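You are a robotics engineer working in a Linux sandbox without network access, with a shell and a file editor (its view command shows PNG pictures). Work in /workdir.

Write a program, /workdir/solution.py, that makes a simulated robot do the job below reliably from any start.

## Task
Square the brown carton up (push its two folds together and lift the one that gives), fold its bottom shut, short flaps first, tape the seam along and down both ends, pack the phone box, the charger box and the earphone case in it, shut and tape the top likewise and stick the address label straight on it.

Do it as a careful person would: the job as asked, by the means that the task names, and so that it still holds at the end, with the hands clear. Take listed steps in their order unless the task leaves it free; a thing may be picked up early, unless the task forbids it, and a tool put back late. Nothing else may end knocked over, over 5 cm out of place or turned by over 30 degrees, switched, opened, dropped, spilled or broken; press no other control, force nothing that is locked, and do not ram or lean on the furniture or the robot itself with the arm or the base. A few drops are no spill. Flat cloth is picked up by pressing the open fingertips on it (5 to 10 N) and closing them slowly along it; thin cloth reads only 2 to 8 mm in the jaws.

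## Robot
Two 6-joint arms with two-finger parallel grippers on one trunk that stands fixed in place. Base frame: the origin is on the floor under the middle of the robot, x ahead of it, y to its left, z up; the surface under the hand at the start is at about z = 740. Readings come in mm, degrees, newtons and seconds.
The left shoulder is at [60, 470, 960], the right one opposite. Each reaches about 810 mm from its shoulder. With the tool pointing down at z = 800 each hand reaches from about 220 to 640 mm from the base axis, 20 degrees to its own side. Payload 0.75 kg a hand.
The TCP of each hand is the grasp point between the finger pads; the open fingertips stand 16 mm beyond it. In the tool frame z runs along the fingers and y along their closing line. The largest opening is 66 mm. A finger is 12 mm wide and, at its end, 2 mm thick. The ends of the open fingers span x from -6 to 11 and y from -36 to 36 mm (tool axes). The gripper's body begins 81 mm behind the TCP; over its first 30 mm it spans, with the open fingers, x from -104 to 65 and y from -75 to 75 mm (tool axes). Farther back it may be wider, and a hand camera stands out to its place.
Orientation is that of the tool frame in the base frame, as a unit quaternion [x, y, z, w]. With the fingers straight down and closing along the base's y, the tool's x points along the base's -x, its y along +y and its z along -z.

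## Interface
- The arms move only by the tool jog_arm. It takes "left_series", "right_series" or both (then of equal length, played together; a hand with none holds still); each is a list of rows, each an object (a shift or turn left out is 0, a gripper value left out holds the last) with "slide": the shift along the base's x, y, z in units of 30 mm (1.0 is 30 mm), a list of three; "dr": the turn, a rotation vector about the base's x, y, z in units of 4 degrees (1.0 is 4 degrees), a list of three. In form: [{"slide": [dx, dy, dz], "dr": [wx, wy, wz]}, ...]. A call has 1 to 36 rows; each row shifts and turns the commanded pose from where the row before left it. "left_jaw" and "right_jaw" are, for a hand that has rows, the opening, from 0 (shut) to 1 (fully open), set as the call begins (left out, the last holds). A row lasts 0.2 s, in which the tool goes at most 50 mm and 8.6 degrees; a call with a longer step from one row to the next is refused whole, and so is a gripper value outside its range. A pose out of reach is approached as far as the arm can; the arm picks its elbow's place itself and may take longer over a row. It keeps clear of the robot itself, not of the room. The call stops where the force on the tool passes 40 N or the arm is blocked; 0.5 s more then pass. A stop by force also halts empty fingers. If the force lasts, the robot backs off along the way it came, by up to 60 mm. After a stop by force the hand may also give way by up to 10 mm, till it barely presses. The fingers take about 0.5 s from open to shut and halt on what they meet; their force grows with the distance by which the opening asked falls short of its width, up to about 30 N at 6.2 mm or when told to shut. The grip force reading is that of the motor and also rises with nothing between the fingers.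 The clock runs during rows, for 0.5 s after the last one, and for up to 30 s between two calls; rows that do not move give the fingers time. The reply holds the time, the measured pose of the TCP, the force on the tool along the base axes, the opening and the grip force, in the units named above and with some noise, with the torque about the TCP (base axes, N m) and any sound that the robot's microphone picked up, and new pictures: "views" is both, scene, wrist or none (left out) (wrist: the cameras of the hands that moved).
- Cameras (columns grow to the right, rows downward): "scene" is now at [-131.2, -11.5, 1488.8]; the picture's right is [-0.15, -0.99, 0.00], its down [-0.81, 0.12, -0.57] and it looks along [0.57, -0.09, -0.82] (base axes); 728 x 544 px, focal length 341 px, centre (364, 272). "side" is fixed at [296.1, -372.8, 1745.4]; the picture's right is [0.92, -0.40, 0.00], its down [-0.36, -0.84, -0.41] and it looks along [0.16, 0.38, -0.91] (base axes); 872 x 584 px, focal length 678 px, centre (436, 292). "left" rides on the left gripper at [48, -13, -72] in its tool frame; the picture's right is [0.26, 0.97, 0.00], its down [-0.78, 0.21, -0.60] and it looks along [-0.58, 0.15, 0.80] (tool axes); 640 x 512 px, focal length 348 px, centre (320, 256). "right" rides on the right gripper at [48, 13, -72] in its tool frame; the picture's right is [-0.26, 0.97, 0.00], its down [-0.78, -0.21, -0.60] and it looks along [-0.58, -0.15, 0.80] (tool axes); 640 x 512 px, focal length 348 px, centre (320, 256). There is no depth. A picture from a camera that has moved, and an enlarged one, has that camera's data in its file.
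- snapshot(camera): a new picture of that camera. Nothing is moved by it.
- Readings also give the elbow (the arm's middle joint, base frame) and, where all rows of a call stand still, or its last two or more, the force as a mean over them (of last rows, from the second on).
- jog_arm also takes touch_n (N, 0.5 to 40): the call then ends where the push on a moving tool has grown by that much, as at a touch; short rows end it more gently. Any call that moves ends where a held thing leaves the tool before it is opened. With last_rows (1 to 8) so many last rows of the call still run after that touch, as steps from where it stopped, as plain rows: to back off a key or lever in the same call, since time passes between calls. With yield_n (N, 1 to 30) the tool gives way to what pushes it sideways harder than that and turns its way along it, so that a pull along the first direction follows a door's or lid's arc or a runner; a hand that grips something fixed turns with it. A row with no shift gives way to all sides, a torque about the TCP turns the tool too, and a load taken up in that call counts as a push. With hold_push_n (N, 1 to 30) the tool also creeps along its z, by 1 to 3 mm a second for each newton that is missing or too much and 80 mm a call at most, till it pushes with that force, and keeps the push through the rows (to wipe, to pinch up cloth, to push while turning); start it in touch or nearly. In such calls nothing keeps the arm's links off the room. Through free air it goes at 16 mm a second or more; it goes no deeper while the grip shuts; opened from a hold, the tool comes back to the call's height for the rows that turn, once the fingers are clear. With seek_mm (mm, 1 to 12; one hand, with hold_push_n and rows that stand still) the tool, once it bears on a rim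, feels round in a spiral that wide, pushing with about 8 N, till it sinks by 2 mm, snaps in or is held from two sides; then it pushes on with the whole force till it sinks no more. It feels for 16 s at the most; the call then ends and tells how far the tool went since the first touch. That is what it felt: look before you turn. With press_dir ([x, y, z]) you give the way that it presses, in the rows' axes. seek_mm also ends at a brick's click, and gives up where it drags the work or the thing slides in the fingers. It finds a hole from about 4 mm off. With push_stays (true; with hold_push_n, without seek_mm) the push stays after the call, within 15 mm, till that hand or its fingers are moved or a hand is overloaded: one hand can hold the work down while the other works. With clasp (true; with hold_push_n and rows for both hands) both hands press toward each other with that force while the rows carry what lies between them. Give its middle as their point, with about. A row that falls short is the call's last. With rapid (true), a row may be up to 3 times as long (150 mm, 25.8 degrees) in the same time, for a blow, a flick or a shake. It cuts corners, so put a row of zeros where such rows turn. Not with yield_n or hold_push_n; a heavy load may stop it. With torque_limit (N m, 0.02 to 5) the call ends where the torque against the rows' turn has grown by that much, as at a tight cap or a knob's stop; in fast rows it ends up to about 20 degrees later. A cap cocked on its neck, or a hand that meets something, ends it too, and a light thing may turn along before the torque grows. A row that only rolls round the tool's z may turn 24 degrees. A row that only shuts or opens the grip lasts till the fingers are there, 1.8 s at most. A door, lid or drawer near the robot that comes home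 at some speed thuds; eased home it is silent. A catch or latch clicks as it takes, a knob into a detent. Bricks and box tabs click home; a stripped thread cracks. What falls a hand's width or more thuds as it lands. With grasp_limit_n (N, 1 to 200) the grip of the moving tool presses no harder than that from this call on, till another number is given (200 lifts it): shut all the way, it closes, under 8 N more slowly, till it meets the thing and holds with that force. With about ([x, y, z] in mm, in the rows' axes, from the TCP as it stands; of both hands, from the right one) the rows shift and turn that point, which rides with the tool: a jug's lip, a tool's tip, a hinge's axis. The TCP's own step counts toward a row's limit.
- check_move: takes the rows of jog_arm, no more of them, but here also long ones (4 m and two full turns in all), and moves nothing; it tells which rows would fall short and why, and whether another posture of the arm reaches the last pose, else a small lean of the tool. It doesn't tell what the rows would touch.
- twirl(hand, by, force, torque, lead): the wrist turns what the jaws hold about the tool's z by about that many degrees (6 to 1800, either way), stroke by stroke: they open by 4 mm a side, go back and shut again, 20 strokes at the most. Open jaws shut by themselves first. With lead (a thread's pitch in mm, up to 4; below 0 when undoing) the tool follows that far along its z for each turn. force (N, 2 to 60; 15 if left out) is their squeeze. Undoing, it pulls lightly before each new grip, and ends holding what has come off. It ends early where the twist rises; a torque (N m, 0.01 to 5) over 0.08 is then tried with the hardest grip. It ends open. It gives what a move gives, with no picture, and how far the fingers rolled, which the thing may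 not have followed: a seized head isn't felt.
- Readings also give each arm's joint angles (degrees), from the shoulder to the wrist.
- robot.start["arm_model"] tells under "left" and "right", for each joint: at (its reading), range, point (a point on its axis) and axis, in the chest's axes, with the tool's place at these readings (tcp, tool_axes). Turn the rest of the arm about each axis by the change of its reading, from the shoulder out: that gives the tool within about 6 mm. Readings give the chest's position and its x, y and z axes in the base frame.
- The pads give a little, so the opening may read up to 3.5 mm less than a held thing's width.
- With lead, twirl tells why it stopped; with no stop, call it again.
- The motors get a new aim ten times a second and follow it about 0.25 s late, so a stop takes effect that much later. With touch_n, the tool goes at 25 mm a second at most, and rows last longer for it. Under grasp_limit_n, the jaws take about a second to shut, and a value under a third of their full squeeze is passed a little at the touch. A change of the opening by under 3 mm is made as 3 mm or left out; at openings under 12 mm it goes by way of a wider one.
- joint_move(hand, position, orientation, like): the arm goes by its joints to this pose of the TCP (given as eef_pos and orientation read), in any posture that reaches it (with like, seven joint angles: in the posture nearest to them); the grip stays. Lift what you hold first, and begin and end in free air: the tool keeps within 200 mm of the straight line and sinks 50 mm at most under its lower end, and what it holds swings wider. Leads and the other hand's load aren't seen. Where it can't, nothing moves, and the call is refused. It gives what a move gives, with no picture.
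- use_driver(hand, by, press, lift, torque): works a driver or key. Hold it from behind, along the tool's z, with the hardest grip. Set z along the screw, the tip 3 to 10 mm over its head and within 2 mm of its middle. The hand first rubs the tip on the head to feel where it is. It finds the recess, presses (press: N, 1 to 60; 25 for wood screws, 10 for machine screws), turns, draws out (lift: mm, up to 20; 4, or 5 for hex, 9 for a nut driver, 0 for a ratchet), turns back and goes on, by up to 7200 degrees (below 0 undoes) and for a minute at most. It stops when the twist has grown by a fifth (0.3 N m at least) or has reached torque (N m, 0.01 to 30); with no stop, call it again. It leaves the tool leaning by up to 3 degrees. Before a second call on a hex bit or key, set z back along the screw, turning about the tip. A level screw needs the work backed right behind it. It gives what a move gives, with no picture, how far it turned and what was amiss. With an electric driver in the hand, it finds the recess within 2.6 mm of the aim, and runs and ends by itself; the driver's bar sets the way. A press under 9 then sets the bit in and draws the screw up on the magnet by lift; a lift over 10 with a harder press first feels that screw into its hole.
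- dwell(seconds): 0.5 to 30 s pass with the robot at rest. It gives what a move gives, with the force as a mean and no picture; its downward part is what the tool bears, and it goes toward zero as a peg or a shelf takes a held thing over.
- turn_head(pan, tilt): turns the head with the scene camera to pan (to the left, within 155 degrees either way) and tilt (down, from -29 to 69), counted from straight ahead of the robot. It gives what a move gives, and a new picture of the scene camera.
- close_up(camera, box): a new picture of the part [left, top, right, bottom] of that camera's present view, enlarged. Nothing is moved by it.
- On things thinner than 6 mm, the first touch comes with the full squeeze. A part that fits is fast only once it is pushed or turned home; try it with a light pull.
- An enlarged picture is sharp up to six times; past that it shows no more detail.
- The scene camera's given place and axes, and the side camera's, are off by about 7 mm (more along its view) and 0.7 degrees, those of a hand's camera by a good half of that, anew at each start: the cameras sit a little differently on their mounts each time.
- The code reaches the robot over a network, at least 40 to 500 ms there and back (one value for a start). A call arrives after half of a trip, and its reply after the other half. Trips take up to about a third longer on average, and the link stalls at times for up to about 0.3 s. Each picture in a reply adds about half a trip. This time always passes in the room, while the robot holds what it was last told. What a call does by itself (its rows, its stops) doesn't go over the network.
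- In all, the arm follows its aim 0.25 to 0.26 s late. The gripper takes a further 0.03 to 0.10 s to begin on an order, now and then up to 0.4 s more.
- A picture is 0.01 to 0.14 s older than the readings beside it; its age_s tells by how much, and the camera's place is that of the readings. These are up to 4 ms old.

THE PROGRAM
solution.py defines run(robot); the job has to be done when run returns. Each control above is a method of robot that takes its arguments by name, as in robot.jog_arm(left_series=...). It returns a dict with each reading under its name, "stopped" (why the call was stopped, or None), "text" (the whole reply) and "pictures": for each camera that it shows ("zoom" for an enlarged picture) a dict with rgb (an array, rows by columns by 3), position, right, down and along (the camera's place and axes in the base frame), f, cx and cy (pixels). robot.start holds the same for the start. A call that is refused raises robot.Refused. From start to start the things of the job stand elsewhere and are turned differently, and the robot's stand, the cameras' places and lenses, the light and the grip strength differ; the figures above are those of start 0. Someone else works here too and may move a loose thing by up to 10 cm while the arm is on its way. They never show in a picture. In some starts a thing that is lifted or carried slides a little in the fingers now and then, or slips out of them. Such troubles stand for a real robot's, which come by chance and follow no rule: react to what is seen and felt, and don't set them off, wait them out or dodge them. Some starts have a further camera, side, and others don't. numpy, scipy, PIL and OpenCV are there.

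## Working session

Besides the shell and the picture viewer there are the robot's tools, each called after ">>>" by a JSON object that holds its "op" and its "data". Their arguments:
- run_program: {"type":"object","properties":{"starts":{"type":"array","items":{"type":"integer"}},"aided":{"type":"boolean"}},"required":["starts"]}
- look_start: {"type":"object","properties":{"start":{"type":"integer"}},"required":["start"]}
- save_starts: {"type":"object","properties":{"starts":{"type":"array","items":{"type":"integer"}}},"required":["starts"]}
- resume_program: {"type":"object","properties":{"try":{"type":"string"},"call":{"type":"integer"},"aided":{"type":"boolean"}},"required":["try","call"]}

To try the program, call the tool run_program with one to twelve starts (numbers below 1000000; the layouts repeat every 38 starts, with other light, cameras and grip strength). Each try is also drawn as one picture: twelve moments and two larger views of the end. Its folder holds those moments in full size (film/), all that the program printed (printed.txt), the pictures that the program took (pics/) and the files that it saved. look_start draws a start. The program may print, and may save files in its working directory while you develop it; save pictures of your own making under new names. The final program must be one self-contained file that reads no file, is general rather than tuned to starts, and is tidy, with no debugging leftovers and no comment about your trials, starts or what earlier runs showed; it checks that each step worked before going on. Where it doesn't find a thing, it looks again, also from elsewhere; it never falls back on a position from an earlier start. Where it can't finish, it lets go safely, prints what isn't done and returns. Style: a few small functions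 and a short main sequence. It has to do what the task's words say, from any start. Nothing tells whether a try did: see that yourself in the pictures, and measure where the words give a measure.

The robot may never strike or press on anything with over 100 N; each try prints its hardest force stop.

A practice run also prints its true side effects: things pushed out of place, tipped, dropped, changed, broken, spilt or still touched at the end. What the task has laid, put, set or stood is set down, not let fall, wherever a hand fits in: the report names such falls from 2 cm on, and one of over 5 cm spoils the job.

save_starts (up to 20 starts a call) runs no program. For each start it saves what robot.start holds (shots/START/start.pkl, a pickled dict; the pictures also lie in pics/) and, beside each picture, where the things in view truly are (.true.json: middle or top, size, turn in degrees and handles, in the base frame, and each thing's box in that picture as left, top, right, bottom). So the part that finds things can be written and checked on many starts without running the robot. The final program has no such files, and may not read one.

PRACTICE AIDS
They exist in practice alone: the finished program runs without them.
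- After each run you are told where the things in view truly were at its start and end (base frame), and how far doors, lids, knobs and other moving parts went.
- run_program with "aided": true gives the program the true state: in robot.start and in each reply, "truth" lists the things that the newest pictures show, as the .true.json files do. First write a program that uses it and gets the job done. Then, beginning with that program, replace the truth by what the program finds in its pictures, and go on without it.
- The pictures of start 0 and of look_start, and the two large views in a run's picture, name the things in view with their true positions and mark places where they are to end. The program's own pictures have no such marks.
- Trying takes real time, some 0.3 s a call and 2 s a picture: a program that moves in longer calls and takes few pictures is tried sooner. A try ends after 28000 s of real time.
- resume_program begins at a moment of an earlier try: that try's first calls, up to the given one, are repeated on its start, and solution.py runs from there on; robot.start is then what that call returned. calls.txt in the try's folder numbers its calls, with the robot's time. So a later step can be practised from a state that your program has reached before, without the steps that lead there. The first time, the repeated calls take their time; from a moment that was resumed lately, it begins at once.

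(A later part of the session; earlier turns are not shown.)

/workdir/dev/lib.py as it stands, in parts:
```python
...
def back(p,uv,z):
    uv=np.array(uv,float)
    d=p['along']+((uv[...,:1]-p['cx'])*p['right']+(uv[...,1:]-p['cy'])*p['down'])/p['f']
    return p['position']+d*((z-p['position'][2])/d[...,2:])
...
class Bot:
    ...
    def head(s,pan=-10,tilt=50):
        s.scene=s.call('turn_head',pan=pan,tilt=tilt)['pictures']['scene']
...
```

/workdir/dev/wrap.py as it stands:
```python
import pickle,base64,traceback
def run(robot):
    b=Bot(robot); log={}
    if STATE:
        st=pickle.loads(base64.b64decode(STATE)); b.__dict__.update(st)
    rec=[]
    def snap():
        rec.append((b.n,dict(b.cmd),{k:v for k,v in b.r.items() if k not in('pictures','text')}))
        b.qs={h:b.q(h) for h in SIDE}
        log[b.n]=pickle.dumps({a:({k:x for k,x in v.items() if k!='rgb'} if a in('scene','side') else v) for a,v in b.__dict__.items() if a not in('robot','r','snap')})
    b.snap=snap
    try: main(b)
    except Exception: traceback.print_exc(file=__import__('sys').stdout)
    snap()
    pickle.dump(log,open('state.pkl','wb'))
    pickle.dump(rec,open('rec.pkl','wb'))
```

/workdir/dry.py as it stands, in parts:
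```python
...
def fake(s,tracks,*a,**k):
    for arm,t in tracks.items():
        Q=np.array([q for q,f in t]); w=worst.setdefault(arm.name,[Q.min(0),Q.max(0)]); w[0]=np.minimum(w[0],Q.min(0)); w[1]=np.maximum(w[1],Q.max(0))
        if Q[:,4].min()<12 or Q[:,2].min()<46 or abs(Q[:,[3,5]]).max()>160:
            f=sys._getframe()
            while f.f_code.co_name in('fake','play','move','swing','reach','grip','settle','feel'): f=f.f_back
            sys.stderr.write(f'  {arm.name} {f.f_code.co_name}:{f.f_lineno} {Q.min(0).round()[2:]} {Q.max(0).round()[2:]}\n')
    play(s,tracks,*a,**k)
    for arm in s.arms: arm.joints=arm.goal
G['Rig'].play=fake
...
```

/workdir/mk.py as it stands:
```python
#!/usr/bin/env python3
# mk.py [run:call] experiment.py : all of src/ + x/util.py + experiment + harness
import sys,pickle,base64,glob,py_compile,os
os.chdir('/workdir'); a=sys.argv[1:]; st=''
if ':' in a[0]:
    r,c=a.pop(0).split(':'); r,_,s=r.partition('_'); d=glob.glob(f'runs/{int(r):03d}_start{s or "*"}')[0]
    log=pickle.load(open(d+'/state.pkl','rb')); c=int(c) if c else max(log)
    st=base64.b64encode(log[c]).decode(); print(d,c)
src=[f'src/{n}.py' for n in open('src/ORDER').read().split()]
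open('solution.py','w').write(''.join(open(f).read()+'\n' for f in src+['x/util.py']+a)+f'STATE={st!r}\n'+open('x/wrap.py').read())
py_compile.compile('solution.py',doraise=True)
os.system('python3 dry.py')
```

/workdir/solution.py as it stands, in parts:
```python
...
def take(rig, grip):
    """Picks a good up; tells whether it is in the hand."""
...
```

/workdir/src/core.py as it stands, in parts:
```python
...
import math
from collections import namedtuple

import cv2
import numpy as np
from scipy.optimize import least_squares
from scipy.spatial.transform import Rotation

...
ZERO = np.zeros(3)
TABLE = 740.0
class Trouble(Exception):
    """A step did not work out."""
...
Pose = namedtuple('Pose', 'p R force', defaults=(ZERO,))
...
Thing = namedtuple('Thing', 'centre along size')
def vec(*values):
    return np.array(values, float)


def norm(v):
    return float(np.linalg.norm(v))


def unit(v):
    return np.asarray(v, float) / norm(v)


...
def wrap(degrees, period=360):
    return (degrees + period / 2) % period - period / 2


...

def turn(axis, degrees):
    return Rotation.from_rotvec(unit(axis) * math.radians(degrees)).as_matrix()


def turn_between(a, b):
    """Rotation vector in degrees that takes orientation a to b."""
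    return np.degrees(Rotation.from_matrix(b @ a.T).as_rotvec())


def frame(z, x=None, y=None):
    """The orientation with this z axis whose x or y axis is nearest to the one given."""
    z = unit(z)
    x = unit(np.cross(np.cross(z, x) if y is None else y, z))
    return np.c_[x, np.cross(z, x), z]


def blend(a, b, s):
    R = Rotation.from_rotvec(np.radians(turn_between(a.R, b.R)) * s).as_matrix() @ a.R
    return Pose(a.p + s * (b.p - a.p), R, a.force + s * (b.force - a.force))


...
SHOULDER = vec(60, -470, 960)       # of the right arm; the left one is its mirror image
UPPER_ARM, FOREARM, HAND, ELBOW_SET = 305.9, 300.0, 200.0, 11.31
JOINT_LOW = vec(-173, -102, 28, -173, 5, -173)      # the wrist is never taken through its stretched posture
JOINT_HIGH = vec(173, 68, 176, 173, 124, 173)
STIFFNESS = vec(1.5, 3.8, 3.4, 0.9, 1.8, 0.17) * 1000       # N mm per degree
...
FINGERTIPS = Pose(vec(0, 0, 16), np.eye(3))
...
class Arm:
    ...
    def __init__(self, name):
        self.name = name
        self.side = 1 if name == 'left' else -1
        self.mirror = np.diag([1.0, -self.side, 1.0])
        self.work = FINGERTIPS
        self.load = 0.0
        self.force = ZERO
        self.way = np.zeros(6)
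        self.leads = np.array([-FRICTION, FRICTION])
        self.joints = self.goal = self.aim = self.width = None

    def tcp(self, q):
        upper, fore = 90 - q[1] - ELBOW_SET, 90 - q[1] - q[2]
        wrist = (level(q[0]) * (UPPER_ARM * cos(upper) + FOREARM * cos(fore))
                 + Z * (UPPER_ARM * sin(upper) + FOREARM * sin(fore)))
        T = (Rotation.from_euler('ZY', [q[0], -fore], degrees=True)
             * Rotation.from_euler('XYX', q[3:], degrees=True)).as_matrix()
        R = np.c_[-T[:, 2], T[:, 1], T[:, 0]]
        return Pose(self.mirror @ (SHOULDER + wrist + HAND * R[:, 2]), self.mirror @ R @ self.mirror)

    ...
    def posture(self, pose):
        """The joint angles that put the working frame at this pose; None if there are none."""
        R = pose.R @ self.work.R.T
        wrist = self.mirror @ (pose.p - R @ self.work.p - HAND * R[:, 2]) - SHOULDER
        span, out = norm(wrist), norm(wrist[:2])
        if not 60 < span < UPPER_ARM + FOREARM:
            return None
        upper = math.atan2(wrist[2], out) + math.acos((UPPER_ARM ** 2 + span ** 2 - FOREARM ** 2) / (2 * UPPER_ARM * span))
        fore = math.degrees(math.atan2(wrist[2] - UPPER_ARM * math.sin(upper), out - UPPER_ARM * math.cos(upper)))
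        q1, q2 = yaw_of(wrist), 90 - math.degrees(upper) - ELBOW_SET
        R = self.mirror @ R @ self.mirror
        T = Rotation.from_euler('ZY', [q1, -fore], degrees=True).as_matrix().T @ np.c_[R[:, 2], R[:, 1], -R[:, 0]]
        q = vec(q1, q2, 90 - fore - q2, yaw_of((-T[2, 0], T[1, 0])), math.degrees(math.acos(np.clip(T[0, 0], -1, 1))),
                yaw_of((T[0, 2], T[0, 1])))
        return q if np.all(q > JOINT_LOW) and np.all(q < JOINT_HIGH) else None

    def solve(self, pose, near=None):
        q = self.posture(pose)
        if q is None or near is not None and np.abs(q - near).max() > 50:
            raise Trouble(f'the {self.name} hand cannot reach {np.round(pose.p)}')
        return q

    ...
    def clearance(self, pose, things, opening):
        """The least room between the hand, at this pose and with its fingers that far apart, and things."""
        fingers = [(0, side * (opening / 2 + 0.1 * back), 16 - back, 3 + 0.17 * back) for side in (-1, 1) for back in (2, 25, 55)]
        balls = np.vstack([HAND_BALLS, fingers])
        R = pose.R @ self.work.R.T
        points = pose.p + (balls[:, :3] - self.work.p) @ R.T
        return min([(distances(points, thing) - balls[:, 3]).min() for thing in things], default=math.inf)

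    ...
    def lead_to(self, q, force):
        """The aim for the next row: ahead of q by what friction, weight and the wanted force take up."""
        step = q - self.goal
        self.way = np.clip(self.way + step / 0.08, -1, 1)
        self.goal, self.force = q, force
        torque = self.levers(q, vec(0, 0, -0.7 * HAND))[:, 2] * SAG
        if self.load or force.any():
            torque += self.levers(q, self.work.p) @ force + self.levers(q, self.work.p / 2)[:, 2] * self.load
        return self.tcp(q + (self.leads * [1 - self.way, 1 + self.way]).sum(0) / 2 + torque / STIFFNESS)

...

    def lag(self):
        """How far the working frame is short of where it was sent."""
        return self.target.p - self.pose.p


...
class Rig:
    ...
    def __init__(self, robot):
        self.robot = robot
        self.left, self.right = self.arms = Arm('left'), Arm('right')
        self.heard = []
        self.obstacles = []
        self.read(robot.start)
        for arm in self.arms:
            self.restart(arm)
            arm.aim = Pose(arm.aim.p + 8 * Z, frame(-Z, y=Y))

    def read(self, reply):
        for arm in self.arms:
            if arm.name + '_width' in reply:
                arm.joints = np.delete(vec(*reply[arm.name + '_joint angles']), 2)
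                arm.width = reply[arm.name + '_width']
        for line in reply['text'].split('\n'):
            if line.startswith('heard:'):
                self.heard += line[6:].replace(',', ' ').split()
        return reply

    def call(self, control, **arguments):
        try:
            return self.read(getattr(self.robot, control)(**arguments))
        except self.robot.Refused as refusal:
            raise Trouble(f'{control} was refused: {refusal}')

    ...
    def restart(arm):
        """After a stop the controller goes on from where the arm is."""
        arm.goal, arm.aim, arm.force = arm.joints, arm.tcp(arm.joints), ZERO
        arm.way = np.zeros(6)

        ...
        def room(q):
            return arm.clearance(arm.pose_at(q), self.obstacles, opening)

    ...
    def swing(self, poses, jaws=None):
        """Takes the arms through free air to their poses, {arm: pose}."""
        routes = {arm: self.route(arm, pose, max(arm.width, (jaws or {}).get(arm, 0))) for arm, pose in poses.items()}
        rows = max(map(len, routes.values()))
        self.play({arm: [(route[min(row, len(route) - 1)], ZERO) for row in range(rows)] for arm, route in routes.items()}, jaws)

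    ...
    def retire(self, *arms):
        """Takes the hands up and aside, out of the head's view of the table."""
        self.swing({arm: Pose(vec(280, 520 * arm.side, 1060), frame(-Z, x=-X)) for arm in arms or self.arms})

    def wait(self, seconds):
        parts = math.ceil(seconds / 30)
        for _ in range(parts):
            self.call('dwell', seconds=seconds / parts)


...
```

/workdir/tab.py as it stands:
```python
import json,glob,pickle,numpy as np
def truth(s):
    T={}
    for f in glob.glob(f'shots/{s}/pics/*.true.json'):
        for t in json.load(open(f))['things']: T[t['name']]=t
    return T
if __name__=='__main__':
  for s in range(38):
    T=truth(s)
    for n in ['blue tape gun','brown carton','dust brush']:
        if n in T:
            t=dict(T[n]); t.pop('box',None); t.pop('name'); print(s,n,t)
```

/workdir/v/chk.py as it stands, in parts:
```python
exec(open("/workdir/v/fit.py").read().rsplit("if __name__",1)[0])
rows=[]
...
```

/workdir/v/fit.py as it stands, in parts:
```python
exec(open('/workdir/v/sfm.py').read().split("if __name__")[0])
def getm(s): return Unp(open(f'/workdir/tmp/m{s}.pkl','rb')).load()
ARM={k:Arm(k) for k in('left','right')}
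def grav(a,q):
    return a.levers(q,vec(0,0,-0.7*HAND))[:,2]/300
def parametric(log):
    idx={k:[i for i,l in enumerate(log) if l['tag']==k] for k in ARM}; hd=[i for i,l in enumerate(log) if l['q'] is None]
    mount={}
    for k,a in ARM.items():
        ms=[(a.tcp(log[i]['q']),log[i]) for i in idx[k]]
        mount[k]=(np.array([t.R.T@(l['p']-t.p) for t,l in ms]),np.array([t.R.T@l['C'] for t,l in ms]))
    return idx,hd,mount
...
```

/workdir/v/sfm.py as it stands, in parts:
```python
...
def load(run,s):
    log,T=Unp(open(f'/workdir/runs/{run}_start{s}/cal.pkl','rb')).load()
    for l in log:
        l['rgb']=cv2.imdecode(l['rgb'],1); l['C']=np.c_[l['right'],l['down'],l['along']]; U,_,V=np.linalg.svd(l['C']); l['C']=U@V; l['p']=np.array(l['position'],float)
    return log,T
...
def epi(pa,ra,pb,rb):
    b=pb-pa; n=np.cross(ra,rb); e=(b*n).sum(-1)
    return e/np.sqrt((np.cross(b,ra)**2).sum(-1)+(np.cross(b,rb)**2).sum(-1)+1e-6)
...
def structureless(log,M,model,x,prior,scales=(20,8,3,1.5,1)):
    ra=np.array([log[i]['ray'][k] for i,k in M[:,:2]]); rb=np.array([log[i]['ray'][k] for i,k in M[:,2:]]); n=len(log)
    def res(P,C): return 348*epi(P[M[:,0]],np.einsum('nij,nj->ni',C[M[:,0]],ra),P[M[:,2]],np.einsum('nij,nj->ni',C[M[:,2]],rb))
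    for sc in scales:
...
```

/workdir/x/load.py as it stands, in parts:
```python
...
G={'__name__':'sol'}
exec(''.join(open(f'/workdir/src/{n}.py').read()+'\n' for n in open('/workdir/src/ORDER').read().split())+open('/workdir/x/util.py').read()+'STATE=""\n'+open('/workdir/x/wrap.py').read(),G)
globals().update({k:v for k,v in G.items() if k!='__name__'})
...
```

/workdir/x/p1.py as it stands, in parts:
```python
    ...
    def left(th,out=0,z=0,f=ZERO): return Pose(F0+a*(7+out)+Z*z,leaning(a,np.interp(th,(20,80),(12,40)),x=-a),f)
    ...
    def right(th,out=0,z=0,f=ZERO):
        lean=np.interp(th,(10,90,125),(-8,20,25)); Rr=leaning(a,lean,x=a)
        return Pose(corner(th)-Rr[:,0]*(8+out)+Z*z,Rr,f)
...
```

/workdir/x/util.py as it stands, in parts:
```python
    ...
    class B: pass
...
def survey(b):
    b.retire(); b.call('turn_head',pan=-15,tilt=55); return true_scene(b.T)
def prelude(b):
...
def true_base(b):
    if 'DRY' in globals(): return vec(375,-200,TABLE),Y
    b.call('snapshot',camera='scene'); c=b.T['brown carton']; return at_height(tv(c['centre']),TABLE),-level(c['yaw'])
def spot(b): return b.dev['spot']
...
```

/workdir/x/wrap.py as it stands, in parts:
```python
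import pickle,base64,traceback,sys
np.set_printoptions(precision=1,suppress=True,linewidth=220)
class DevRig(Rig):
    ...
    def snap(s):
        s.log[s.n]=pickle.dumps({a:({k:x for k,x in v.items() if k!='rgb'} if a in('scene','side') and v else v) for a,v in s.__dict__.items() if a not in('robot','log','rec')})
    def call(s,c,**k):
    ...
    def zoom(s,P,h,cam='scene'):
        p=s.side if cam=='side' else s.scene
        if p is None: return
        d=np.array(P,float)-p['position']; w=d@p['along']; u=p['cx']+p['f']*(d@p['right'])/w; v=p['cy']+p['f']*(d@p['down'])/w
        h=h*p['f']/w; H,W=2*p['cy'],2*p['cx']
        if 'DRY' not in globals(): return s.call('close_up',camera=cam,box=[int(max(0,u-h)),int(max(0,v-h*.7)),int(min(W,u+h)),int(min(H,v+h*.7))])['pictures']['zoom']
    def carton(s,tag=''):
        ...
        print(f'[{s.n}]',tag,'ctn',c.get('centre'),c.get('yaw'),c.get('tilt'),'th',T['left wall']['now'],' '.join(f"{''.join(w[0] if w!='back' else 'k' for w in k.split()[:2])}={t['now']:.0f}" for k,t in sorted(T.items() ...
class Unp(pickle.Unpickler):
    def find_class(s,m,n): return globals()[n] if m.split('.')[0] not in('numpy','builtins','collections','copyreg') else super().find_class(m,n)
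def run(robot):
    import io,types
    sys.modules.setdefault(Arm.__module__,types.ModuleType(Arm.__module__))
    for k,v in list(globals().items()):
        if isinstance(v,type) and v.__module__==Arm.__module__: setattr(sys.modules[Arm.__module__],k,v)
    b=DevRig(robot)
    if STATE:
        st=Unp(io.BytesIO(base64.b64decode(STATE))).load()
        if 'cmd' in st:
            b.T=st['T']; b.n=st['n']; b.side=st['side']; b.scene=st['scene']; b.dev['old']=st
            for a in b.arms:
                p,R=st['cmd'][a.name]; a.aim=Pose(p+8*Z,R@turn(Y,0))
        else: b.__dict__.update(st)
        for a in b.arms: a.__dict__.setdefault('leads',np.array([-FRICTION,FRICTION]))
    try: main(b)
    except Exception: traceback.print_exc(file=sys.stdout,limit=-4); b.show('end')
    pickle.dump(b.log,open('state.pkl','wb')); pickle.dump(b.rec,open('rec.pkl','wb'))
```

View /workdir/tmp/a.png

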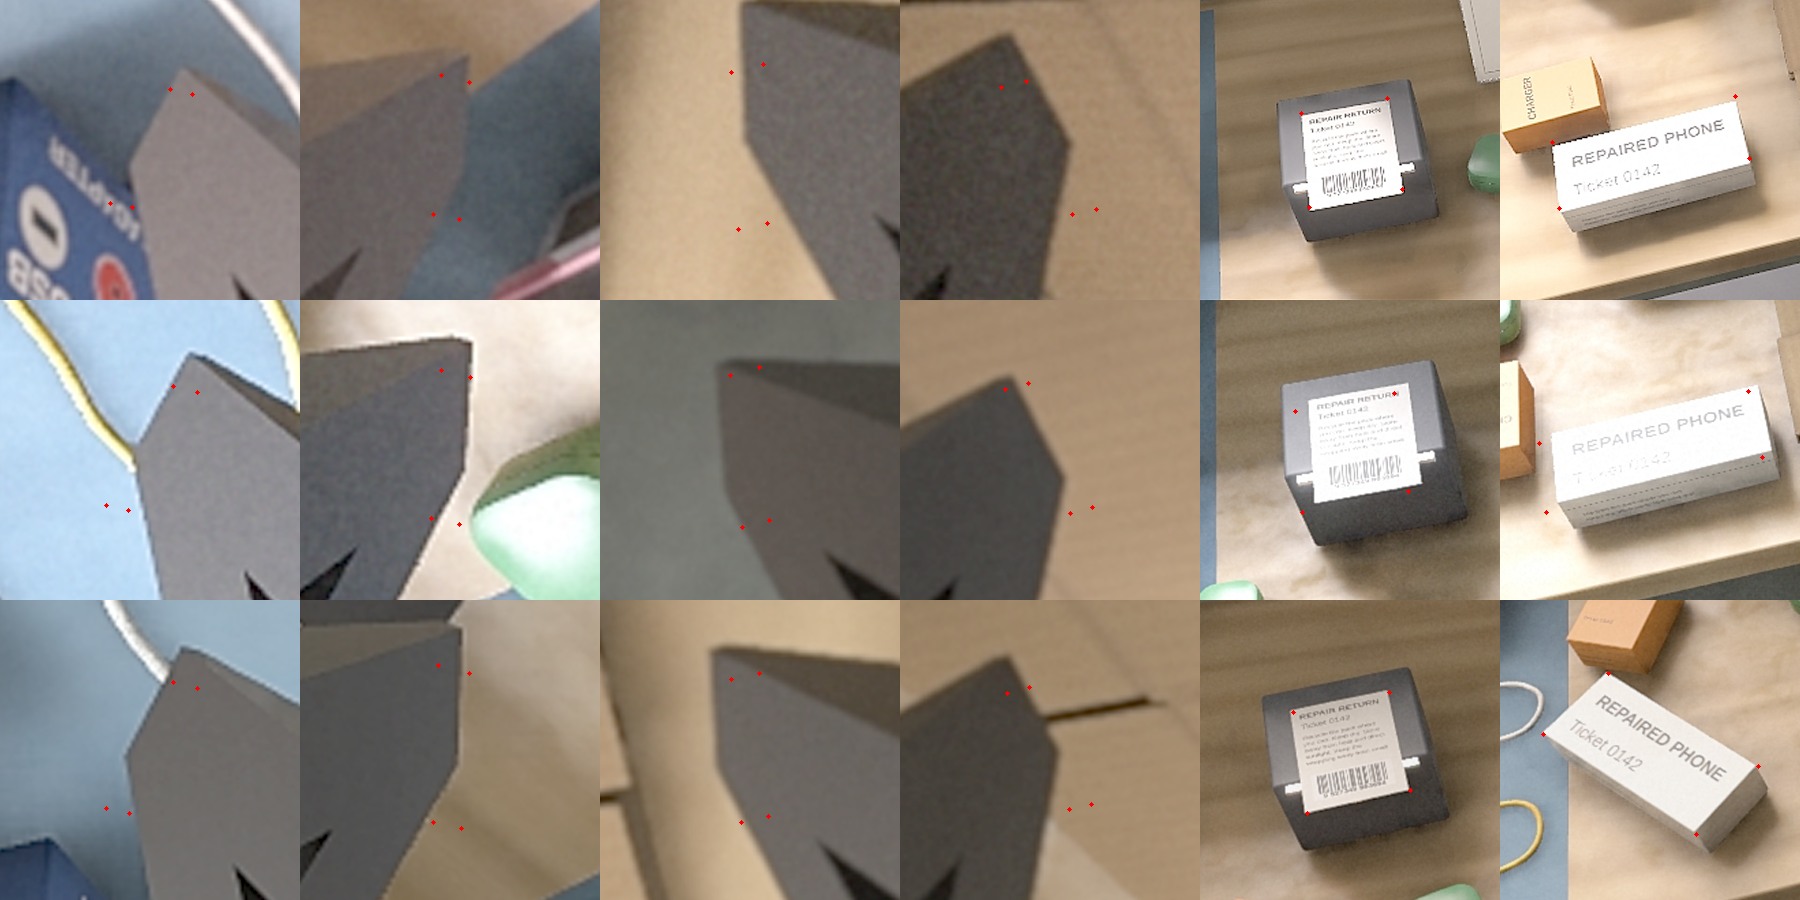

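```bash
cd /workdir; cat > v/fit2.py <<'E'
exec(open("/workdir/v/fit.py").read().rsplit("if __name__",1)[0])
# groups of parameters, switched on by their priors
GR=dict(head=[7]*3+[.7]*3,offL=[.7]*3+[2.5]*3,offR=[.7]*3+[2.5]*3,mL=[4]*3+[.4]*3,mR=[4]*3+[.4]*3,base=[5]*6,tilt=[.5]*4,link=[3]*4,f=[1]*3,k=[2]*3,grav=[1]*4,way=[.2]*12)
def run(s,on):
    log,T,M=getm(s); idx,hd,mount=parametric(log); keys=[k for k in GR if k in on or k in('head','offL','offR','mL','mR')]
    prior=np.concatenate([GR[k] for k in keys]).astype(float); cut=np.cumsum([len(GR[k]) for k in keys])[:-1]
    Gv={i:grav(ARM[k],log[i]['q']) for k in ARM for i in idx[k]}; kind=np.array([['left','right'].index(l['tag']) if l['q'] is not None else 2 for l in log])
    r0=[np.array([log[i]['ray'][k] for i,k in M[:,c:c+2]]) for c in(0,2)]; r0=[r/r[:,2:] for r in r0]
    def res(x):
        d={k:np.zeros(len(v)) for k,v in GR.items()}; d.update(zip(keys,np.split(x,cut)))
        P=np.array([l['p'] for l in log]); C=np.array([l['C'] for l in log]); P[hd]+=d['head'][:3]; C[hd]=Rotation.from_rotvec(np.radians(d['head'][3:])).as_matrix()@C[hd]
        for j,(k,a) in enumerate(ARM.items()):
            off=d['off'+'LR'[j]]; m=d['m'+'LR'[j]]; Rm=Rotation.from_rotvec(np.radians(m[3:])).as_matrix(); B=Rotation.from_rotvec(np.radians(np.r_[d['tilt'][2*j:2*j+2],0])).as_matrix(); sh=a.mirror@SHOULDER
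            G['UPPER_ARM']=305.9+d['link'][2*j]; G['FOREARM']=300+d['link'][2*j+1]
            for n,i in enumerate(idx[k]):
                t=a.tcp(log[i]['q']+off+Gv[i]*np.r_[0,d['grav'],0]+d['way'][6*j:6*j+6]*log[i]['way']); P[i]=sh+d['base'][3*j:3*j+3]+B@(t.p-sh+t.R@(mount[k][0][n]+m[:3])); C[i]=B@t.R@Rm@mount[k][1][n]
            G['UPPER_ARM']=305.9; G['FOREARM']=300.
        R=[]
        for r,c in zip(r0,(0,2)):
            kk=kind[M[:,c]]; r=r.copy(); r[:,:2]*=(1+d['f'][kk]/100+d['k'][kk]/100*(r[:,:2]**2).sum(1))[:,None]; r/=np.linalg.norm(r,axis=1,keepdims=True); R.append(np.einsum('nij,nj->ni',C[M[:,c]],r))
        return 348*epi(P[M[:,0]],R[0],P[M[:,2]],R[1]),d
    x=np.zeros(len(prior))
    for sc in(20,20,8,8,3,3,1.5,1,.6,.6,.6):
        r,_=res(x); J=np.array([(res(x+1e-3*e)[0]-r)/1e-3 for e in np.eye(len(x))]).T; w=1/(1+(r/sc)**2)**2/max(sc,1)**2
        x=x-np.linalg.solve((J.T*w)@J+np.diag(1/prior**2),J.T@(w*r)+x/prior**2)
    r,d=res(x); print(s,on,np.median(abs(r)).round(3),'head',d['head'][:3],'q123',d['offL'][:3],d['offR'][:3],*[d[k] for k in on])
for s in(19,25,4):
    for on in([],['base'],['tilt'],['link'],['f','k'],['grav'],['way'],['base','way','grav']): run(s,on)
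E
time python3 v/fit2.py
```

```text
19 [] 0.222 head [-17.87   4.2    8.61] q123 [-0.24 -0.47  0.15] [-0.81  0.16 -0.93]
19 ['base'] 0.22 head [-13.97   2.75   7.74] q123 [-0.48 -0.26  0.13] [-0.6   0.   -0.94] [ 1.31 -0.82  1.14  5.81 -0.58 -5.09]
19 ['tilt'] 0.221 head [-14.48   3.83   9.15] q123 [-0.21 -0.01  0.09] [-0.86  0.06 -0.96] [-0.26  0.06 -0.01  0.5 ]
19 ['link'] 0.223 head [-18.27   4.53   8.41] q123 [-0.15 -0.49  0.13] [-0.77  0.12 -0.92] [-0.02 -0.62 -0.43 -1.07]
19 ['f', 'k'] 0.221 head [-9.6   3.09  0.78] q123 [-0.27 -0.46  0.13] [-0.8   0.16 -0.94] [0.11 0.08 1.08] [ 0.16 -0.19  0.65]
19 ['grav'] 0.221 head [-18.17   4.27   8.74] q123 [-0.18 -0.72  0.2 ] [-0.8  -0.14 -0.8 ] [-0.07 -0.04  0.36  0.05]
19 ['way'] 0.206 head [-18.08   5.18   8.43] q123 [-0.23 -0.44  0.21] [-0.86  0.09 -0.75] [-0.    0.01  0.    0.    0.01 -0.    0.01 -0.02  0.01 -0.07 -0.01 -0.05]
19 ['base', 'way', 'grav'] 0.197 head [-14.94   4.05   8.1 ] q123 [-0.46 -0.47  0.32] [-0.59 -0.16 -0.53] [ 1.26 -0.48 -1.04  6.37 -1.58 -3.09] [-0.01  0.01  0.01 -0.01  0.02 -0.01  0.01 -0.02  0.01 -0.11 -0.01 -0.06] [-0.05  0.16  1.05  0.12]
25 [] 0.213 head [  9.85  -1.78 -13.32] q123 [ 0.72 -0.12  0.32] [-0.04 -0.03  0.11]
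25 ['base'] 0.211 head [  7.56  -1.06 -10.34] q123 [ 0.63 -0.08  0.32] [ 0.15 -0.11  0.1 ] [-2.99  1.02  3.64 -0.86 -0.48  1.64]
25 ['tilt'] 0.211 head [  9.32  -1.97 -12.82] q123 [ 0.73 -0.14  0.33] [-0.07 -0.21  0.11] [ 0.09 -0.1  -0.06  0.11]
25 ['link'] 0.213 head [  9.94  -1.7  -13.1 ] q123 [ 0.76 -0.11  0.33] [-0.02 -0.07  0.1 ] [ 0.3  -0.42 -0.93 -0.22]
25 ['f', 'k'] 0.209 head [ 1.85 -1.56 -4.34] q123 [ 0.71 -0.11  0.32] [-0.03 -0.    0.08] [ 0.01 -0.45 -1.15] [-0.09 -0.07 -0.62]
25 ['grav'] 0.212 head [ 10.26  -2.02 -13.75] q123 [ 0.71 -0.02  0.21] [-0.05  0.04  0.04] [ 0.02 -0.07 -0.16 -0.05]
25 ['way'] 0.208 head [  9.97  -1.21 -12.51] q123 [ 0.68 -0.16  0.39] [-0.04 -0.02  0.12] [ 0.01 -0.   -0.01  0.   -0.    0.01 -0.01 -0.02 -0.01 -0.02 -0.01 -0.01]
25 ['base', 'way', 'grav'] 0.207 head [ 7.68 -0.88 -9.91] q123 [ 0.59 -0.06  0.28] [ 0.12 -0.    0.04] [-2.91  0.81  3.01 -1.01 -0.36  2.04] [ 0.01  0.   -0.    0.   -0.    0.01 -0.01 -0.02 -0.01 -0.01 -0.02 -0.01] [ 0.03 -0.05 -0.05  0.23]
4 [] 0.202 head [  8.31   2.7  -10.  ] q123 [ 0.13  0.2  -0.16] [-0.17 -0.07  0.24]
4 ['base'] 0.199 head [ 6.64  2.25 -7.54] q123 [ 0.03 -0.02 -0.18] [0.04 0.03 0.23] [-2.61 -0.11 -0.89 -0.78 -1.03  4.74]
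4 ['tilt'] 0.199 head [  7.03   1.63 -10.34] q123 [ 0.11 -0.05 -0.18] [-0.12  0.07  0.22] [ 0.23 -0.03  0.18 -0.25]
4 ['link'] 0.2 head [ 8.25  2.26 -9.36] q123 [ 0.08  0.18 -0.17] [-0.2  -0.03  0.24] [-0.18  0.4   1.28  0.41]
4 ['f', 'k'] 0.201 head [ 2.11  4.41 -4.1 ] q123 [ 0.13  0.2  -0.16] [-0.17 -0.06  0.24] [ 0.12 -0.16 -0.94] [ 0.04  0.05 -0.27]
4 ['grav'] 0.198 head [ 8.3   2.82 -9.37] q123 [ 0.17  0.03 -0.04] [-0.14 -0.18  0.33] [-0.04  0.04 -0.26  0.08]
4 ['way'] 0.196 head [ 8.61  2.7  -9.37] q123 [ 0.15  0.15 -0.12] [-0.2 -0.1  0.3] [ 0.    0.02  0.01 -0.02 -0.01  0.02 -0.02  0.   -0.01 -0.01 -0.01 -0.03]
4 ['base', 'way', 'grav'] 0.193 head [ 6.76  2.18 -6.93] q123 [ 0.01 -0.14 -0.01] [-0.02 -0.07  0.32] [-2.75 -0.76 -0.28 -0.7  -0.35  3.81] [ 0.01  0.01  0.   -0.01 -0.01  0.02 -0.01 -0.01 -0.01 -0.01 -0.01 -0.02] [-0.03  0.03 -0.11  0.18]
real	1m7.873s
user	1m33.841s
sys	0m0.204s
```

```bash
cd /workdir; cat > v/mask.py <<'E'
exec(open("/workdir/v/fit.py").read().rsplit("if __name__",1)[0])
from tab import truth
import collections
N=collections.defaultdict(list)
for s in range(38):
    for k,t in truth(s).items():
        if 'carton' not in k: N[k].append(t.get('centre',t.get('top')))
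for k,v in N.items(): v=np.array(v); print(k,len(v),v.min(0),v.max(0))
d=pickle.load(open('/workdir/shots/3/start.pkl','rb')); print(d['left_orientation'],d['left_eef_pos'],d['left_joint angles'],d['pictures']['left']['position'],d['pictures']['left']['right'])
P=np.array([[*pickle.load(open(f'/workdir/shots/{s}/start.pkl','rb'))['pictures'][c]['position'],pickle.load(open(f'/workdir/shots/{s}/start.pkl','rb'))['pictures'][c]['f']] for s in range(38) for c in('scene','left')]); print(P[::2].min(0),P[::2].max(0),P[1::2,3].min(),P[1::2,3].max())
FINGER=np.array([(-8,-2,18),(8,-2,18),(-8,5,18),(8,5,18),(-16,14,-8),(16,14,-8),(26,-2,-45),(26,42,-45),(-26,-2,-45),(-26,42,-45)],float)
ims=[]
for f,w in(('runs/103_start25/pics/031_left',66),('runs/103_start25/pics/092_right',66),('runs/102_start25/pics/518_left',36),('runs/102_start25/pics/532_left',0)):
    im=cv2.imread('/workdir/'+f+'.png'); sg=1 if 'left' in f else -1
    C=np.array([(.26*sg,.97,0),(-.78,.21*sg,-.6),(-.58,.15*sg,.8)]).T
    im=(255*(im/255.)**.6).astype(np.uint8)
    for side in(1,-1):
        d=((FINGER+[0,w/2,0])*[1,side,1]-vec(48,-13*sg,-72))@C; uv=(d[:,:2]/d[:,2:]*348+[320,256]).astype(np.int32); cv2.polylines(im,[cv2.convexHull(uv)],True,(0,0,255))
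    ims.append(im)
cv2.imwrite('/workdir/tmp/a.png',cv2.resize(np.hstack(ims),None,fx=.7,fy=.7))
E
python3 -c "import sys; sys.path.insert(0,'.'); exec(open('v/mask.py').read())"
```

```text
phone box 38 [290. -26. 757.] [431. 214. 757.]
charger box 38 [349. -89. 757.] [591. 250. 757.]
earphone case 38 [297. -78. 752.] [635. 250. 752.]
address label 38 [522.   1. 815.] [685. 217. 815.]
yellow test lead 35 [275. 286. 743.] [425. 387. 743.]
label feeder 23 [547.  -2. 777.] [661. 215. 777.]
white test lead 23 [380. 289. 742.] [530. 389. 742.]
blue tape gun 7 [ 461. -552.  769.] [ 534. -426.  769.]
dust brush 1 [418. 902. 790.] [418. 902. 790.]
bench supply 1 [595. 720. 810.] [595. 720. 810.]
white usb plug 1 [452. 531. 744.] [452. 531. 744.]
[0.001, 1.0, 0.006, -0.005] [332.4, 117.2, 981.2] [52.3, 18.6, 0.0, 79.8, 0.1, 82.5, 52.1] [ 284.6  104.2 1053.6] [-0.25  0.97  0.01]
[-148.2  -26.4 1475.9  271.1] [-117.6   19.4 1507.1  378.1] 348.3 348.3
```

View /workdir/tmp/a.png

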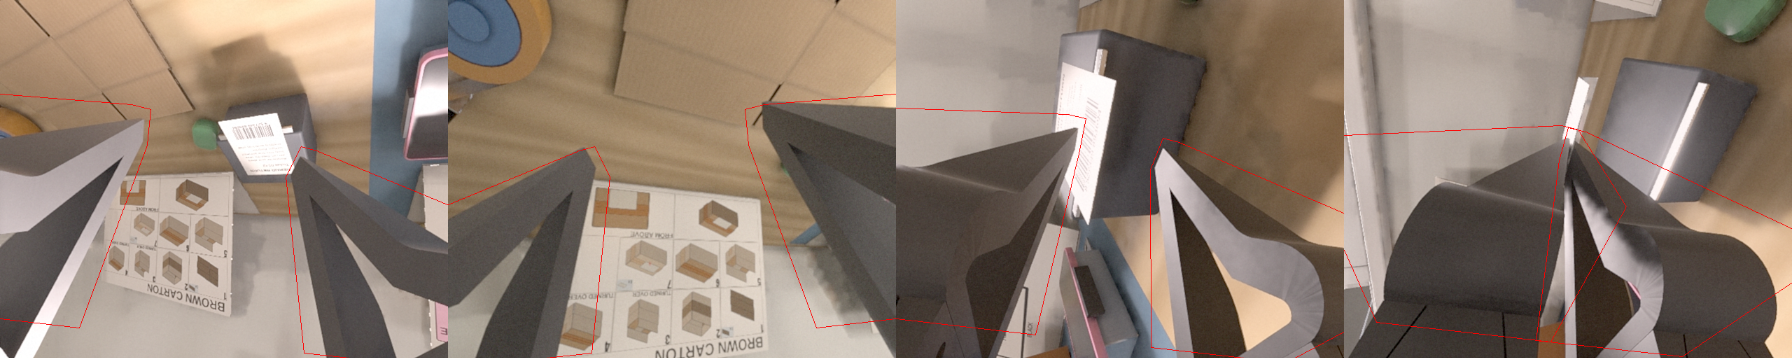

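```bash
cd /workdir; python3 - <<'E'
s=open('src/core.py').read()
s=s.replace("""def turn(axis, degrees):
    return Rotation.from_rotvec(unit(axis) * math.radians(degrees)).as_matrix()
""","""def rotation(degrees):
    return cv2.Rodrigues(np.radians(degrees))[0]


def turn(axis, degrees):
    return rotation(unit(axis) * degrees)
""")
s=s.replace("""    R = Rotation.from_rotvec(np.radians(turn_between(a.R, b.R)) * s).as_matrix() @ a.R
    return Pose(a.p + s * (b.p - a.p), R, a.force + s * (b.force - a.force))""","""    return Pose(a.p + s * (b.p - a.p), rotation(turn_between(a.R, b.R) * s) @ a.R, a.force + s * (b.force - a.force))""")
s=s.replace("""        T = (Rotation.from_euler('ZY', [q[0], -fore], degrees=True)
             * Rotation.from_euler('XYX', q[3:], degrees=True)).as_matrix()
""","""        T = rotation(Z * q[0]) @ rotation(Y * -fore) @ rotation(X * q[3]) @ rotation(Y * q[4]) @ rotation(X * q[5])
""")
s=s.replace("T = Rotation.from_euler('ZY', [q1, -fore], degrees=True).as_matrix().T @ np.c_","T = rotation(Y * fore) @ rotation(Z * -q1) @ np.c_")
s=s.replace("""        self.way = np.zeros(6)
        self.leads""","""        self.offsets = np.zeros(6)      # true joint angles less their readings
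        self.way = np.zeros(6)
        self.leads""")
s=s.replace("return q if np.all(q > JOINT_LOW) and np.all(q < JOINT_HIGH) else None","return q if np.all(q - self.offsets > JOINT_LOW) and np.all(q - self.offsets < JOINT_HIGH) else None")
s=s.replace("JOINT_LOW = vec(-173, -102, 28, -173, 5, -173) ","JOINT_LOW = vec(-173, -102, 28, -176, 4, -176) ").replace("JOINT_HIGH = vec(173, 68, 176, 173, 124, 173)","JOINT_HIGH = vec(173, 68, 176, 176, 124, 176)")
s=s.replace("return self.tcp(q + (self.leads * [1 - self.way, 1 + self.way]).sum(0) / 2 + torque / STIFFNESS)","return self.tcp(q - self.offsets + (self.leads * [1 - self.way, 1 + self.way]).sum(0) / 2 + torque / STIFFNESS)")
s=s.replace("np.delete(vec(*reply[arm.name + '_joint angles']), 2)","np.delete(vec(*reply[arm.name + '_joint angles']), 2) + arm.offsets")
s=s.replace("arm.joints, arm.tcp(arm.joints), ZERO","arm.joints, arm.tcp(arm.joints - arm.offsets), ZERO")
s=s.replace("""    def lag(self):""","""    def set_offsets(self, offsets):
        self.joints, self.goal = self.joints + offsets - self.offsets, self.goal + offsets - self.offsets
        self.offsets = offsets

    def lag(self):""")
s=s.replace("from collections import namedtuple\n","from collections import namedtuple\nfrom functools import cached_property\nfrom itertools import combinations, islice\n")
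s=s.replace("from scipy.optimize import least_squares\n","")
s=s.replace("""        self.heard = []
        self.obstacles""","""        self.head = Camera('scene')
        self.heard = []
        self.obstacles""")
s=s.replace("""        self.work = FINGERTIPS
        self.load""","""        self.camera = Camera(name, self)
        self.work = FINGERTIPS
        self.load""")
s=s.replace("""    def wait(self, seconds):""","""    def look(self, camera, point=None, radius=None):
        \"\"\"A new view from a camera: all that it sees, or enlarged round a point.\"\"\"
        if camera.last is None or point is None or camera.arm:
            camera.take(self.call('snapshot', camera=camera.name)['pictures'][camera.name]) if point is None or camera.last is None else None
        return None

    def wait(self, seconds):""") if False else s
open('src/core.py','w').write(s)
E
cat > src/sight.py <<'E'
# ---------------------------------------------------------------- cameras

# The right hand's camera in its tool frame, and a block round one finger.
HAND_CAMERA = Pose(vec(48, 13, -72), frame(vec(-0.58, -0.15, 0.8), x=vec(-0.26, 0.97, 0)))
FINGER = np.array([(x * way, y, z) for way in (1, -1) for x, y, z in
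                   ((8, -2, 18), (8, 5, 18), (16, 14, -8), (26, 42, -45), (26, -2, -45), (26, -2, -75), (26, 42, -75))], float)
# A picture with the camera that took it and, for a hand's camera, the arm's readings.
Shot = namedtuple('Shot', 'camera picture joints width')


class Camera:
    """The head's camera or a hand's, and by how much it is off from where it is said to be."""

    def __init__(self, name, arm=None):
        self.name, self.arm = name, arm
        self.spread = vec(4, 4, 4, 0.4, 0.4, 0.4, 0.7, 0.7, 0.7, 3, 3, 3) if arm else vec(10, 10, 10, 0.7, 0.7, 0.7)
        self.errors = 0 * self.spread       # shift and turn on the mount, then the offsets of the arm's joints
        self.whole = None

    def shot(self, picture):
        return Shot(self, picture, *((self.arm.joints - self.arm.offsets, self.arm.width) if self.arm else (None, None)))

    def pose(self, shot, errors):
        """Where the camera truly was for a shot."""
        p, R = vec(*shot.picture['position']), frame(shot.picture['along'], x=shot.picture['right'])
        if not self.arm:
            return Pose(p + errors[:3], rotation(errors[3:]) @ R)
        read, true = self.arm.tcp(shot.joints), self.arm.tcp(shot.joints + errors[6:])
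        return Pose(true.p + true.R @ (read.R.T @ (p - read.p) + errors[:3]), true.R @ rotation(errors[3:6]) @ read.R.T @ R)

    def aiming(self, place, point, roll=0.0):
        """The fingertips' pose that has this hand's camera at place, looking at point."""
        mirror = self.arm.mirror
        mount = mirror @ HAND_CAMERA.R @ np.diag([mirror[1, 1], 1, 1])
        R = frame(point - place, y=Z) @ turn(Z, roll) @ mount.T
        return Pose(place + R @ (FINGERTIPS.p - mirror @ HAND_CAMERA.p), R)


class View:
    """A picture, placed in the room."""

    def __init__(self, shot):
        self.shot, self.rgb, self.f = shot, shot.picture['rgb'], shot.picture['f']
        self.centre = vec(shot.picture['cx'], shot.picture['cy']) - 0.5
        self.p, self.R, _ = shot.camera.pose(shot, shot.camera.errors)

    def pixels(self, points):
        local = (points - self.p) @ self.R
        return local[..., :2] / np.maximum(local[..., 2:], 1) * self.f + self.centre

    def rays(self, pixels):
        """Unit directions, in the camera's axes, through these pixels."""
        rays = np.c_[(pixels - self.centre) / self.f, np.ones(len(pixels))]
        return rays / np.linalg.norm(rays, axis=1, keepdims=True)

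    @cached_property
    def free(self):
        """Where the hand's own fingers are not in the picture."""
        free, arm = np.ones(self.rgb.shape[:2], np.uint8), self.shot.camera.arm
        for side in (1, -1) if arm else ():
            p, R, _ = arm.tcp(self.shot.joints + arm.offsets)
            corners = p + ((FINGER + Y * self.shot.width / 2) * (1, side, 1)) @ R.T
            cv2.fillConvexPoly(free, cv2.convexHull(np.int32(np.clip(self.pixels(corners), -2e4, 2e4))), 0)
        return free

    @cached_property
    def features(self):
        """Rays through marked spots, and what these spots look like."""
        grey = np.log(cv2.cvtColor(self.rgb, cv2.COLOR_RGB2GRAY) + np.float32(12))
        even = np.uint8(np.clip(128 + 110 * (grey - cv2.GaussianBlur(grey, (0, 0), 25)), 0, 255))
        spots, looks = cv2.SIFT_create(1200, contrastThreshold=0.02, enable_precise_upscale=True,
                                       ).detectAndCompute(even, cv2.erode(self.free, np.ones((9, 9))))
        if len(spots) < 10:
            return np.zeros((0, 3)), np.zeros((0, 128))
        return self.rays(np.array([spot.pt for spot in spots])), np.sqrt(looks / looks.sum(1, keepdims=True))


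def look(rig, camera):
    """All that a camera sees."""
    camera.whole = camera.shot(rig.call('snapshot', camera=camera.name)['pictures'][camera.name])
    return View(camera.whole)


def look_at(rig, camera, point, radius):
    """What a camera sees within about this radius of a point, enlarged."""
    whole = View(camera.whole) if camera.whole and not camera.arm else look(rig, camera)
    size = vec(*whole.rgb.shape[1::-1])
    half = np.clip(radius * whole.f / norm(point - whole.p) / size[0], 1 / 12, 1 / 2) * size
    if half[0] > 0.4 * size[0] and camera.arm:
        return whole
    middle = np.clip(whole.pixels(point), half, size - half)
    box = [int(round(value)) for value in (*(middle - half), *(middle + half))]
    return View(camera.shot(rig.call('close_up', camera=camera.name, box=box)['pictures']['zoom']))


# ---------------------------------------------------------------- calibration

def matches(a, b):
    """Pairs of rays with which two views see the same spots."""
    (rays_a, looks_a), (rays_b, looks_b) = a.features, b.features
    if not len(rays_a) or not len(rays_b) or norm(a.p - b.p) < 20:
        return np.zeros((0, 6))
    alike = looks_a @ looks_b.T
    partner, (second, best) = alike.argmax(1), np.partition(alike, -2, axis=1)[:, -2:].T
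    sure = (alike.argmax(0)[partner] == np.arange(len(partner))) & (1 - best < 0.64 * (1 - second))
    pairs = np.c_[rays_a[sure], rays_b[partner[sure]]]
    pairs = pairs[np.abs(miss(b.p - a.p, pairs[:, :3] @ a.R.T, pairs[:, 3:] @ b.R.T)) < 9]
    if len(pairs) < 14:
        return pairs[:0]
    agree = cv2.findEssentialMat(pairs[:, :2] / pairs[:, 2:3], pairs[:, 3:5] / pairs[:, 5:], np.eye(3), cv2.RANSAC, 0.999, 0.003)[1]
    agree = np.zeros(len(pairs), bool) if agree is None else agree.ravel() > 0
    return pairs[agree] if agree.sum() > max(12, 0.4 * len(pairs)) else pairs[:0]


def miss(baseline, rays_a, rays_b):
    """By how many degrees pairs of rays from two places fail to meet."""
    scale = np.sqrt((np.cross(baseline, rays_a) ** 2 + np.cross(baseline, rays_b) ** 2).sum(-1) + 1e-6)
    return np.degrees((baseline * np.cross(rays_a, rays_b)).sum(-1) / scale)


def fit(residuals, start, spread, scales):
    """Robust least squares, less tolerant with each scale, for values that lie within about spread of start.

    Gives the values, and how uncertain they still are.
    """
    values = start
    for scale in scales:
        now = residuals(values)
        slopes = np.array([residuals(values + step) - now for step in np.diag(spread * 1e-3)]) * 1e3
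        weighted = slopes / (1 + (now / scale) ** 2) ** 2 / scale ** 2
        covariance = np.linalg.inv(weighted @ slopes.T + np.eye(len(start)))
        values = values - spread * (covariance @ (weighted @ now + (values - start) / spread))
    return values, spread * np.sqrt(np.diag(covariance))


def fit_cameras(cameras, views):
    """Finds the errors of cameras and joints that make the views agree; tells how uncertain the worst one is, relatively."""
    found = [(i, j, matches(views[i], views[j])[:150]) for i, j in combinations(range(len(views)), 2)]
    first, second = np.repeat([(i, j) for i, j, _ in found], [len(pairs) for _, _, pairs in found], axis=0).T
    pairs = np.vstack([pairs for _, _, pairs in found])
    spread = np.concatenate([camera.spread for camera in cameras])

    def errors_in(values):
        return dict(zip(cameras, np.split(values, np.cumsum([len(camera.spread) for camera in cameras]))))

    def misses(values):
        errors = errors_in(values)
        poses = [view.shot.camera.pose(view.shot, errors[view.shot.camera]) for view in views]
        p, R = np.array([pose.p for pose in poses]), np.array([pose.R for pose in poses])
        return miss(p[second] - p[first], np.einsum('nij,nj->ni', R[first], pairs[:, :3]), np.einsum('nij,nj->ni', R[second], pairs[:, 3:]))

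    values, doubt = fit(misses, 0 * spread, spread, (4, 4, 2, 2, 1, 0.5, 0.3, 0.2, 0.15, 0.15, 0.15))
    for camera, errors in errors_in(values).items():
        camera.errors = errors
        if camera.arm:
            camera.arm.set_offsets(errors[6:])
    fit_cameras.info=len(pairs),np.median(abs(misses(values))).round(3),(abs(misses(values))<.2).mean().round(2)
    return (doubt / spread).max()


def calibration_poses(arm):
    """Varied poses, high over the table, from which a hand's camera sees the printed things at the back."""
    draw = np.random.default_rng(0).uniform
    while True:
        place = vec(draw(250, 520), 140 * arm.side - 110 + draw(-190, 190), draw(940, 1120))
        point = vec(draw(520, 700), 110 * arm.side - 70 + draw(-200, 200), 800)
        pose = arm.camera.aiming(place, point, draw(-150, 150))
        q = arm.posture(pose)
        if (q is not None and q[2] > 55 and q[4] > 22 and np.abs(q[[3, 5]]).max() < 135 and pose.p[0] < 520
                and arm.clearance(pose, [Thing(TABLE * Z, X, (2000, 2000, 100))], 66) > 45):
            yield pose


def calibrate(rig):
    """Learns from pictures how far the joints' readings and the cameras' places are off."""
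    rig.retire()
    rig.head.whole = rig.head.shot(rig.call('turn_head', pan=-11, tilt=52)['pictures']['scene'])
    views = [look_at(rig, rig.head, point, 290) for point in (vec(680, -260, 830), vec(640, 200, 810), vec(420, 60, TABLE))]
    poses = {arm: calibration_poses(arm) for arm in rig.arms}
    for count in (13, 7):
        for arm in rig.arms:
            for pose in sorted(islice(poses[arm], count), key=lambda pose: arm.solve(pose)[5]):
                rig.swing({arm: pose})
                views.append(look(rig, arm.camera))
            rig.retire(arm)
        doubt = fit_cameras([rig.head, rig.left.camera, rig.right.camera], views); print('cal',doubt.round(2),*fit_cameras.info)
        if doubt < 0.5:
            return views
    raise Trouble('the cameras show too little to calibrate the arms')


def stand_back(rig):
    """Takes the hands where they leave the head a clear view and their own cameras overlook the table."""
    rig.swing({rig.left: rig.left.camera.aiming(vec(390, 270, 1090), vec(430, 10, 770)),
               rig.right: rig.right.camera.aiming(vec(330, -520, 1090), vec(440, -270, 760))}, jaws={arm: 66 for arm in rig.arms})
E
echo "core sight square goods flaps tape flip label" > src/ORDER
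sed -i '1i from scipy.optimize import least_squares' x/util.py
cat >> x/util.py <<'E'
def pack(v):
    s=v.shot; return dict(s.picture,rgb=cv2.imencode('.png',v.rgb)[1],cam=s.camera.name,joints=s.joints,width=s.width)
def dump(b,name,**k):
    if 'DRY' not in globals(): pickle.dump(dict(k,T=dict(b.T),errors={c.name:c.errors for c in(b.head,b.left.camera,b.right.camera)}),open(name+'.pkl','wb'))
E
cat > x/c2.py <<'E'
END='top'
def main(b):
    if 'DRY' in globals(): globals()['fit_cameras']=lambda *a: np.float64(0); fit_cameras.info=()
    cal=calibrate(b); stand_back(b)
    vs=[look(b,b.head),look_at(b,b.head,vec(450,70,TABLE),300),look_at(b,b.head,vec(450,-330,TABLE),340),look(b,b.left.camera),look(b,b.right.camera)]
    dump(b,'cal',cal=[pack(v) for v in cal],survey=[pack(v) for v in vs])
E
python3 - <<'E'
s=open('/workdir/x/wrap.py').read()
s=s.replace("""        s.log[s.n]=pickle.dumps({a:({k:x for k,x in v.items() if k!='rgb'} if a in('scene','side') and v else v) for a,v in s.__dict__.items() if a not in('robot','log','rec')})""",
"""        f=io.BytesIO(); Pk(f).dump({a:v for a,v in s.__dict__.items() if a not in('robot','log','rec')}); s.log[s.n]=f.getvalue()""")
s=s.replace("class Unp(pickle.Unpickler):","""class Pk(pickle.Pickler):
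    def persistent_id(s,o): return o.shape if isinstance(o,np.ndarray) and o.ndim==3 and o.size>1e5 else None
class Unp(pickle.Unpickler):
    def persistent_load(s,shape): return np.broadcast_to(np.uint8(0),shape)""").replace("import pickle,base64,traceback,sys","import pickle,base64,traceback,sys,io").replace("    import io,types","    import types")
open('/workdir/x/wrap.py','w').write(s)
s=open('/workdir/dry.py').read()
s=s.replace("    for arm in s.arms: arm.joints=arm.goal","    for arm in s.arms: arm.joints=arm.goal")
open('/workdir/dry.py','w').write(s)
E
python3 -c "
import cv2
cv2.SIFT_create(1200, contrastThreshold=0.02, enable_precise_upscale=True)"; ./mk.py x/c2.py
```

```text
dry left: [ -13.  -25.   69. -118.   29. -114.] .. [ 75.  46. 135.  62.  94.  83.] right: [ -13.  -25.   67. -113.   45.  -93.] .. [ 78.  35. 122.  48.  94.  83.]
```

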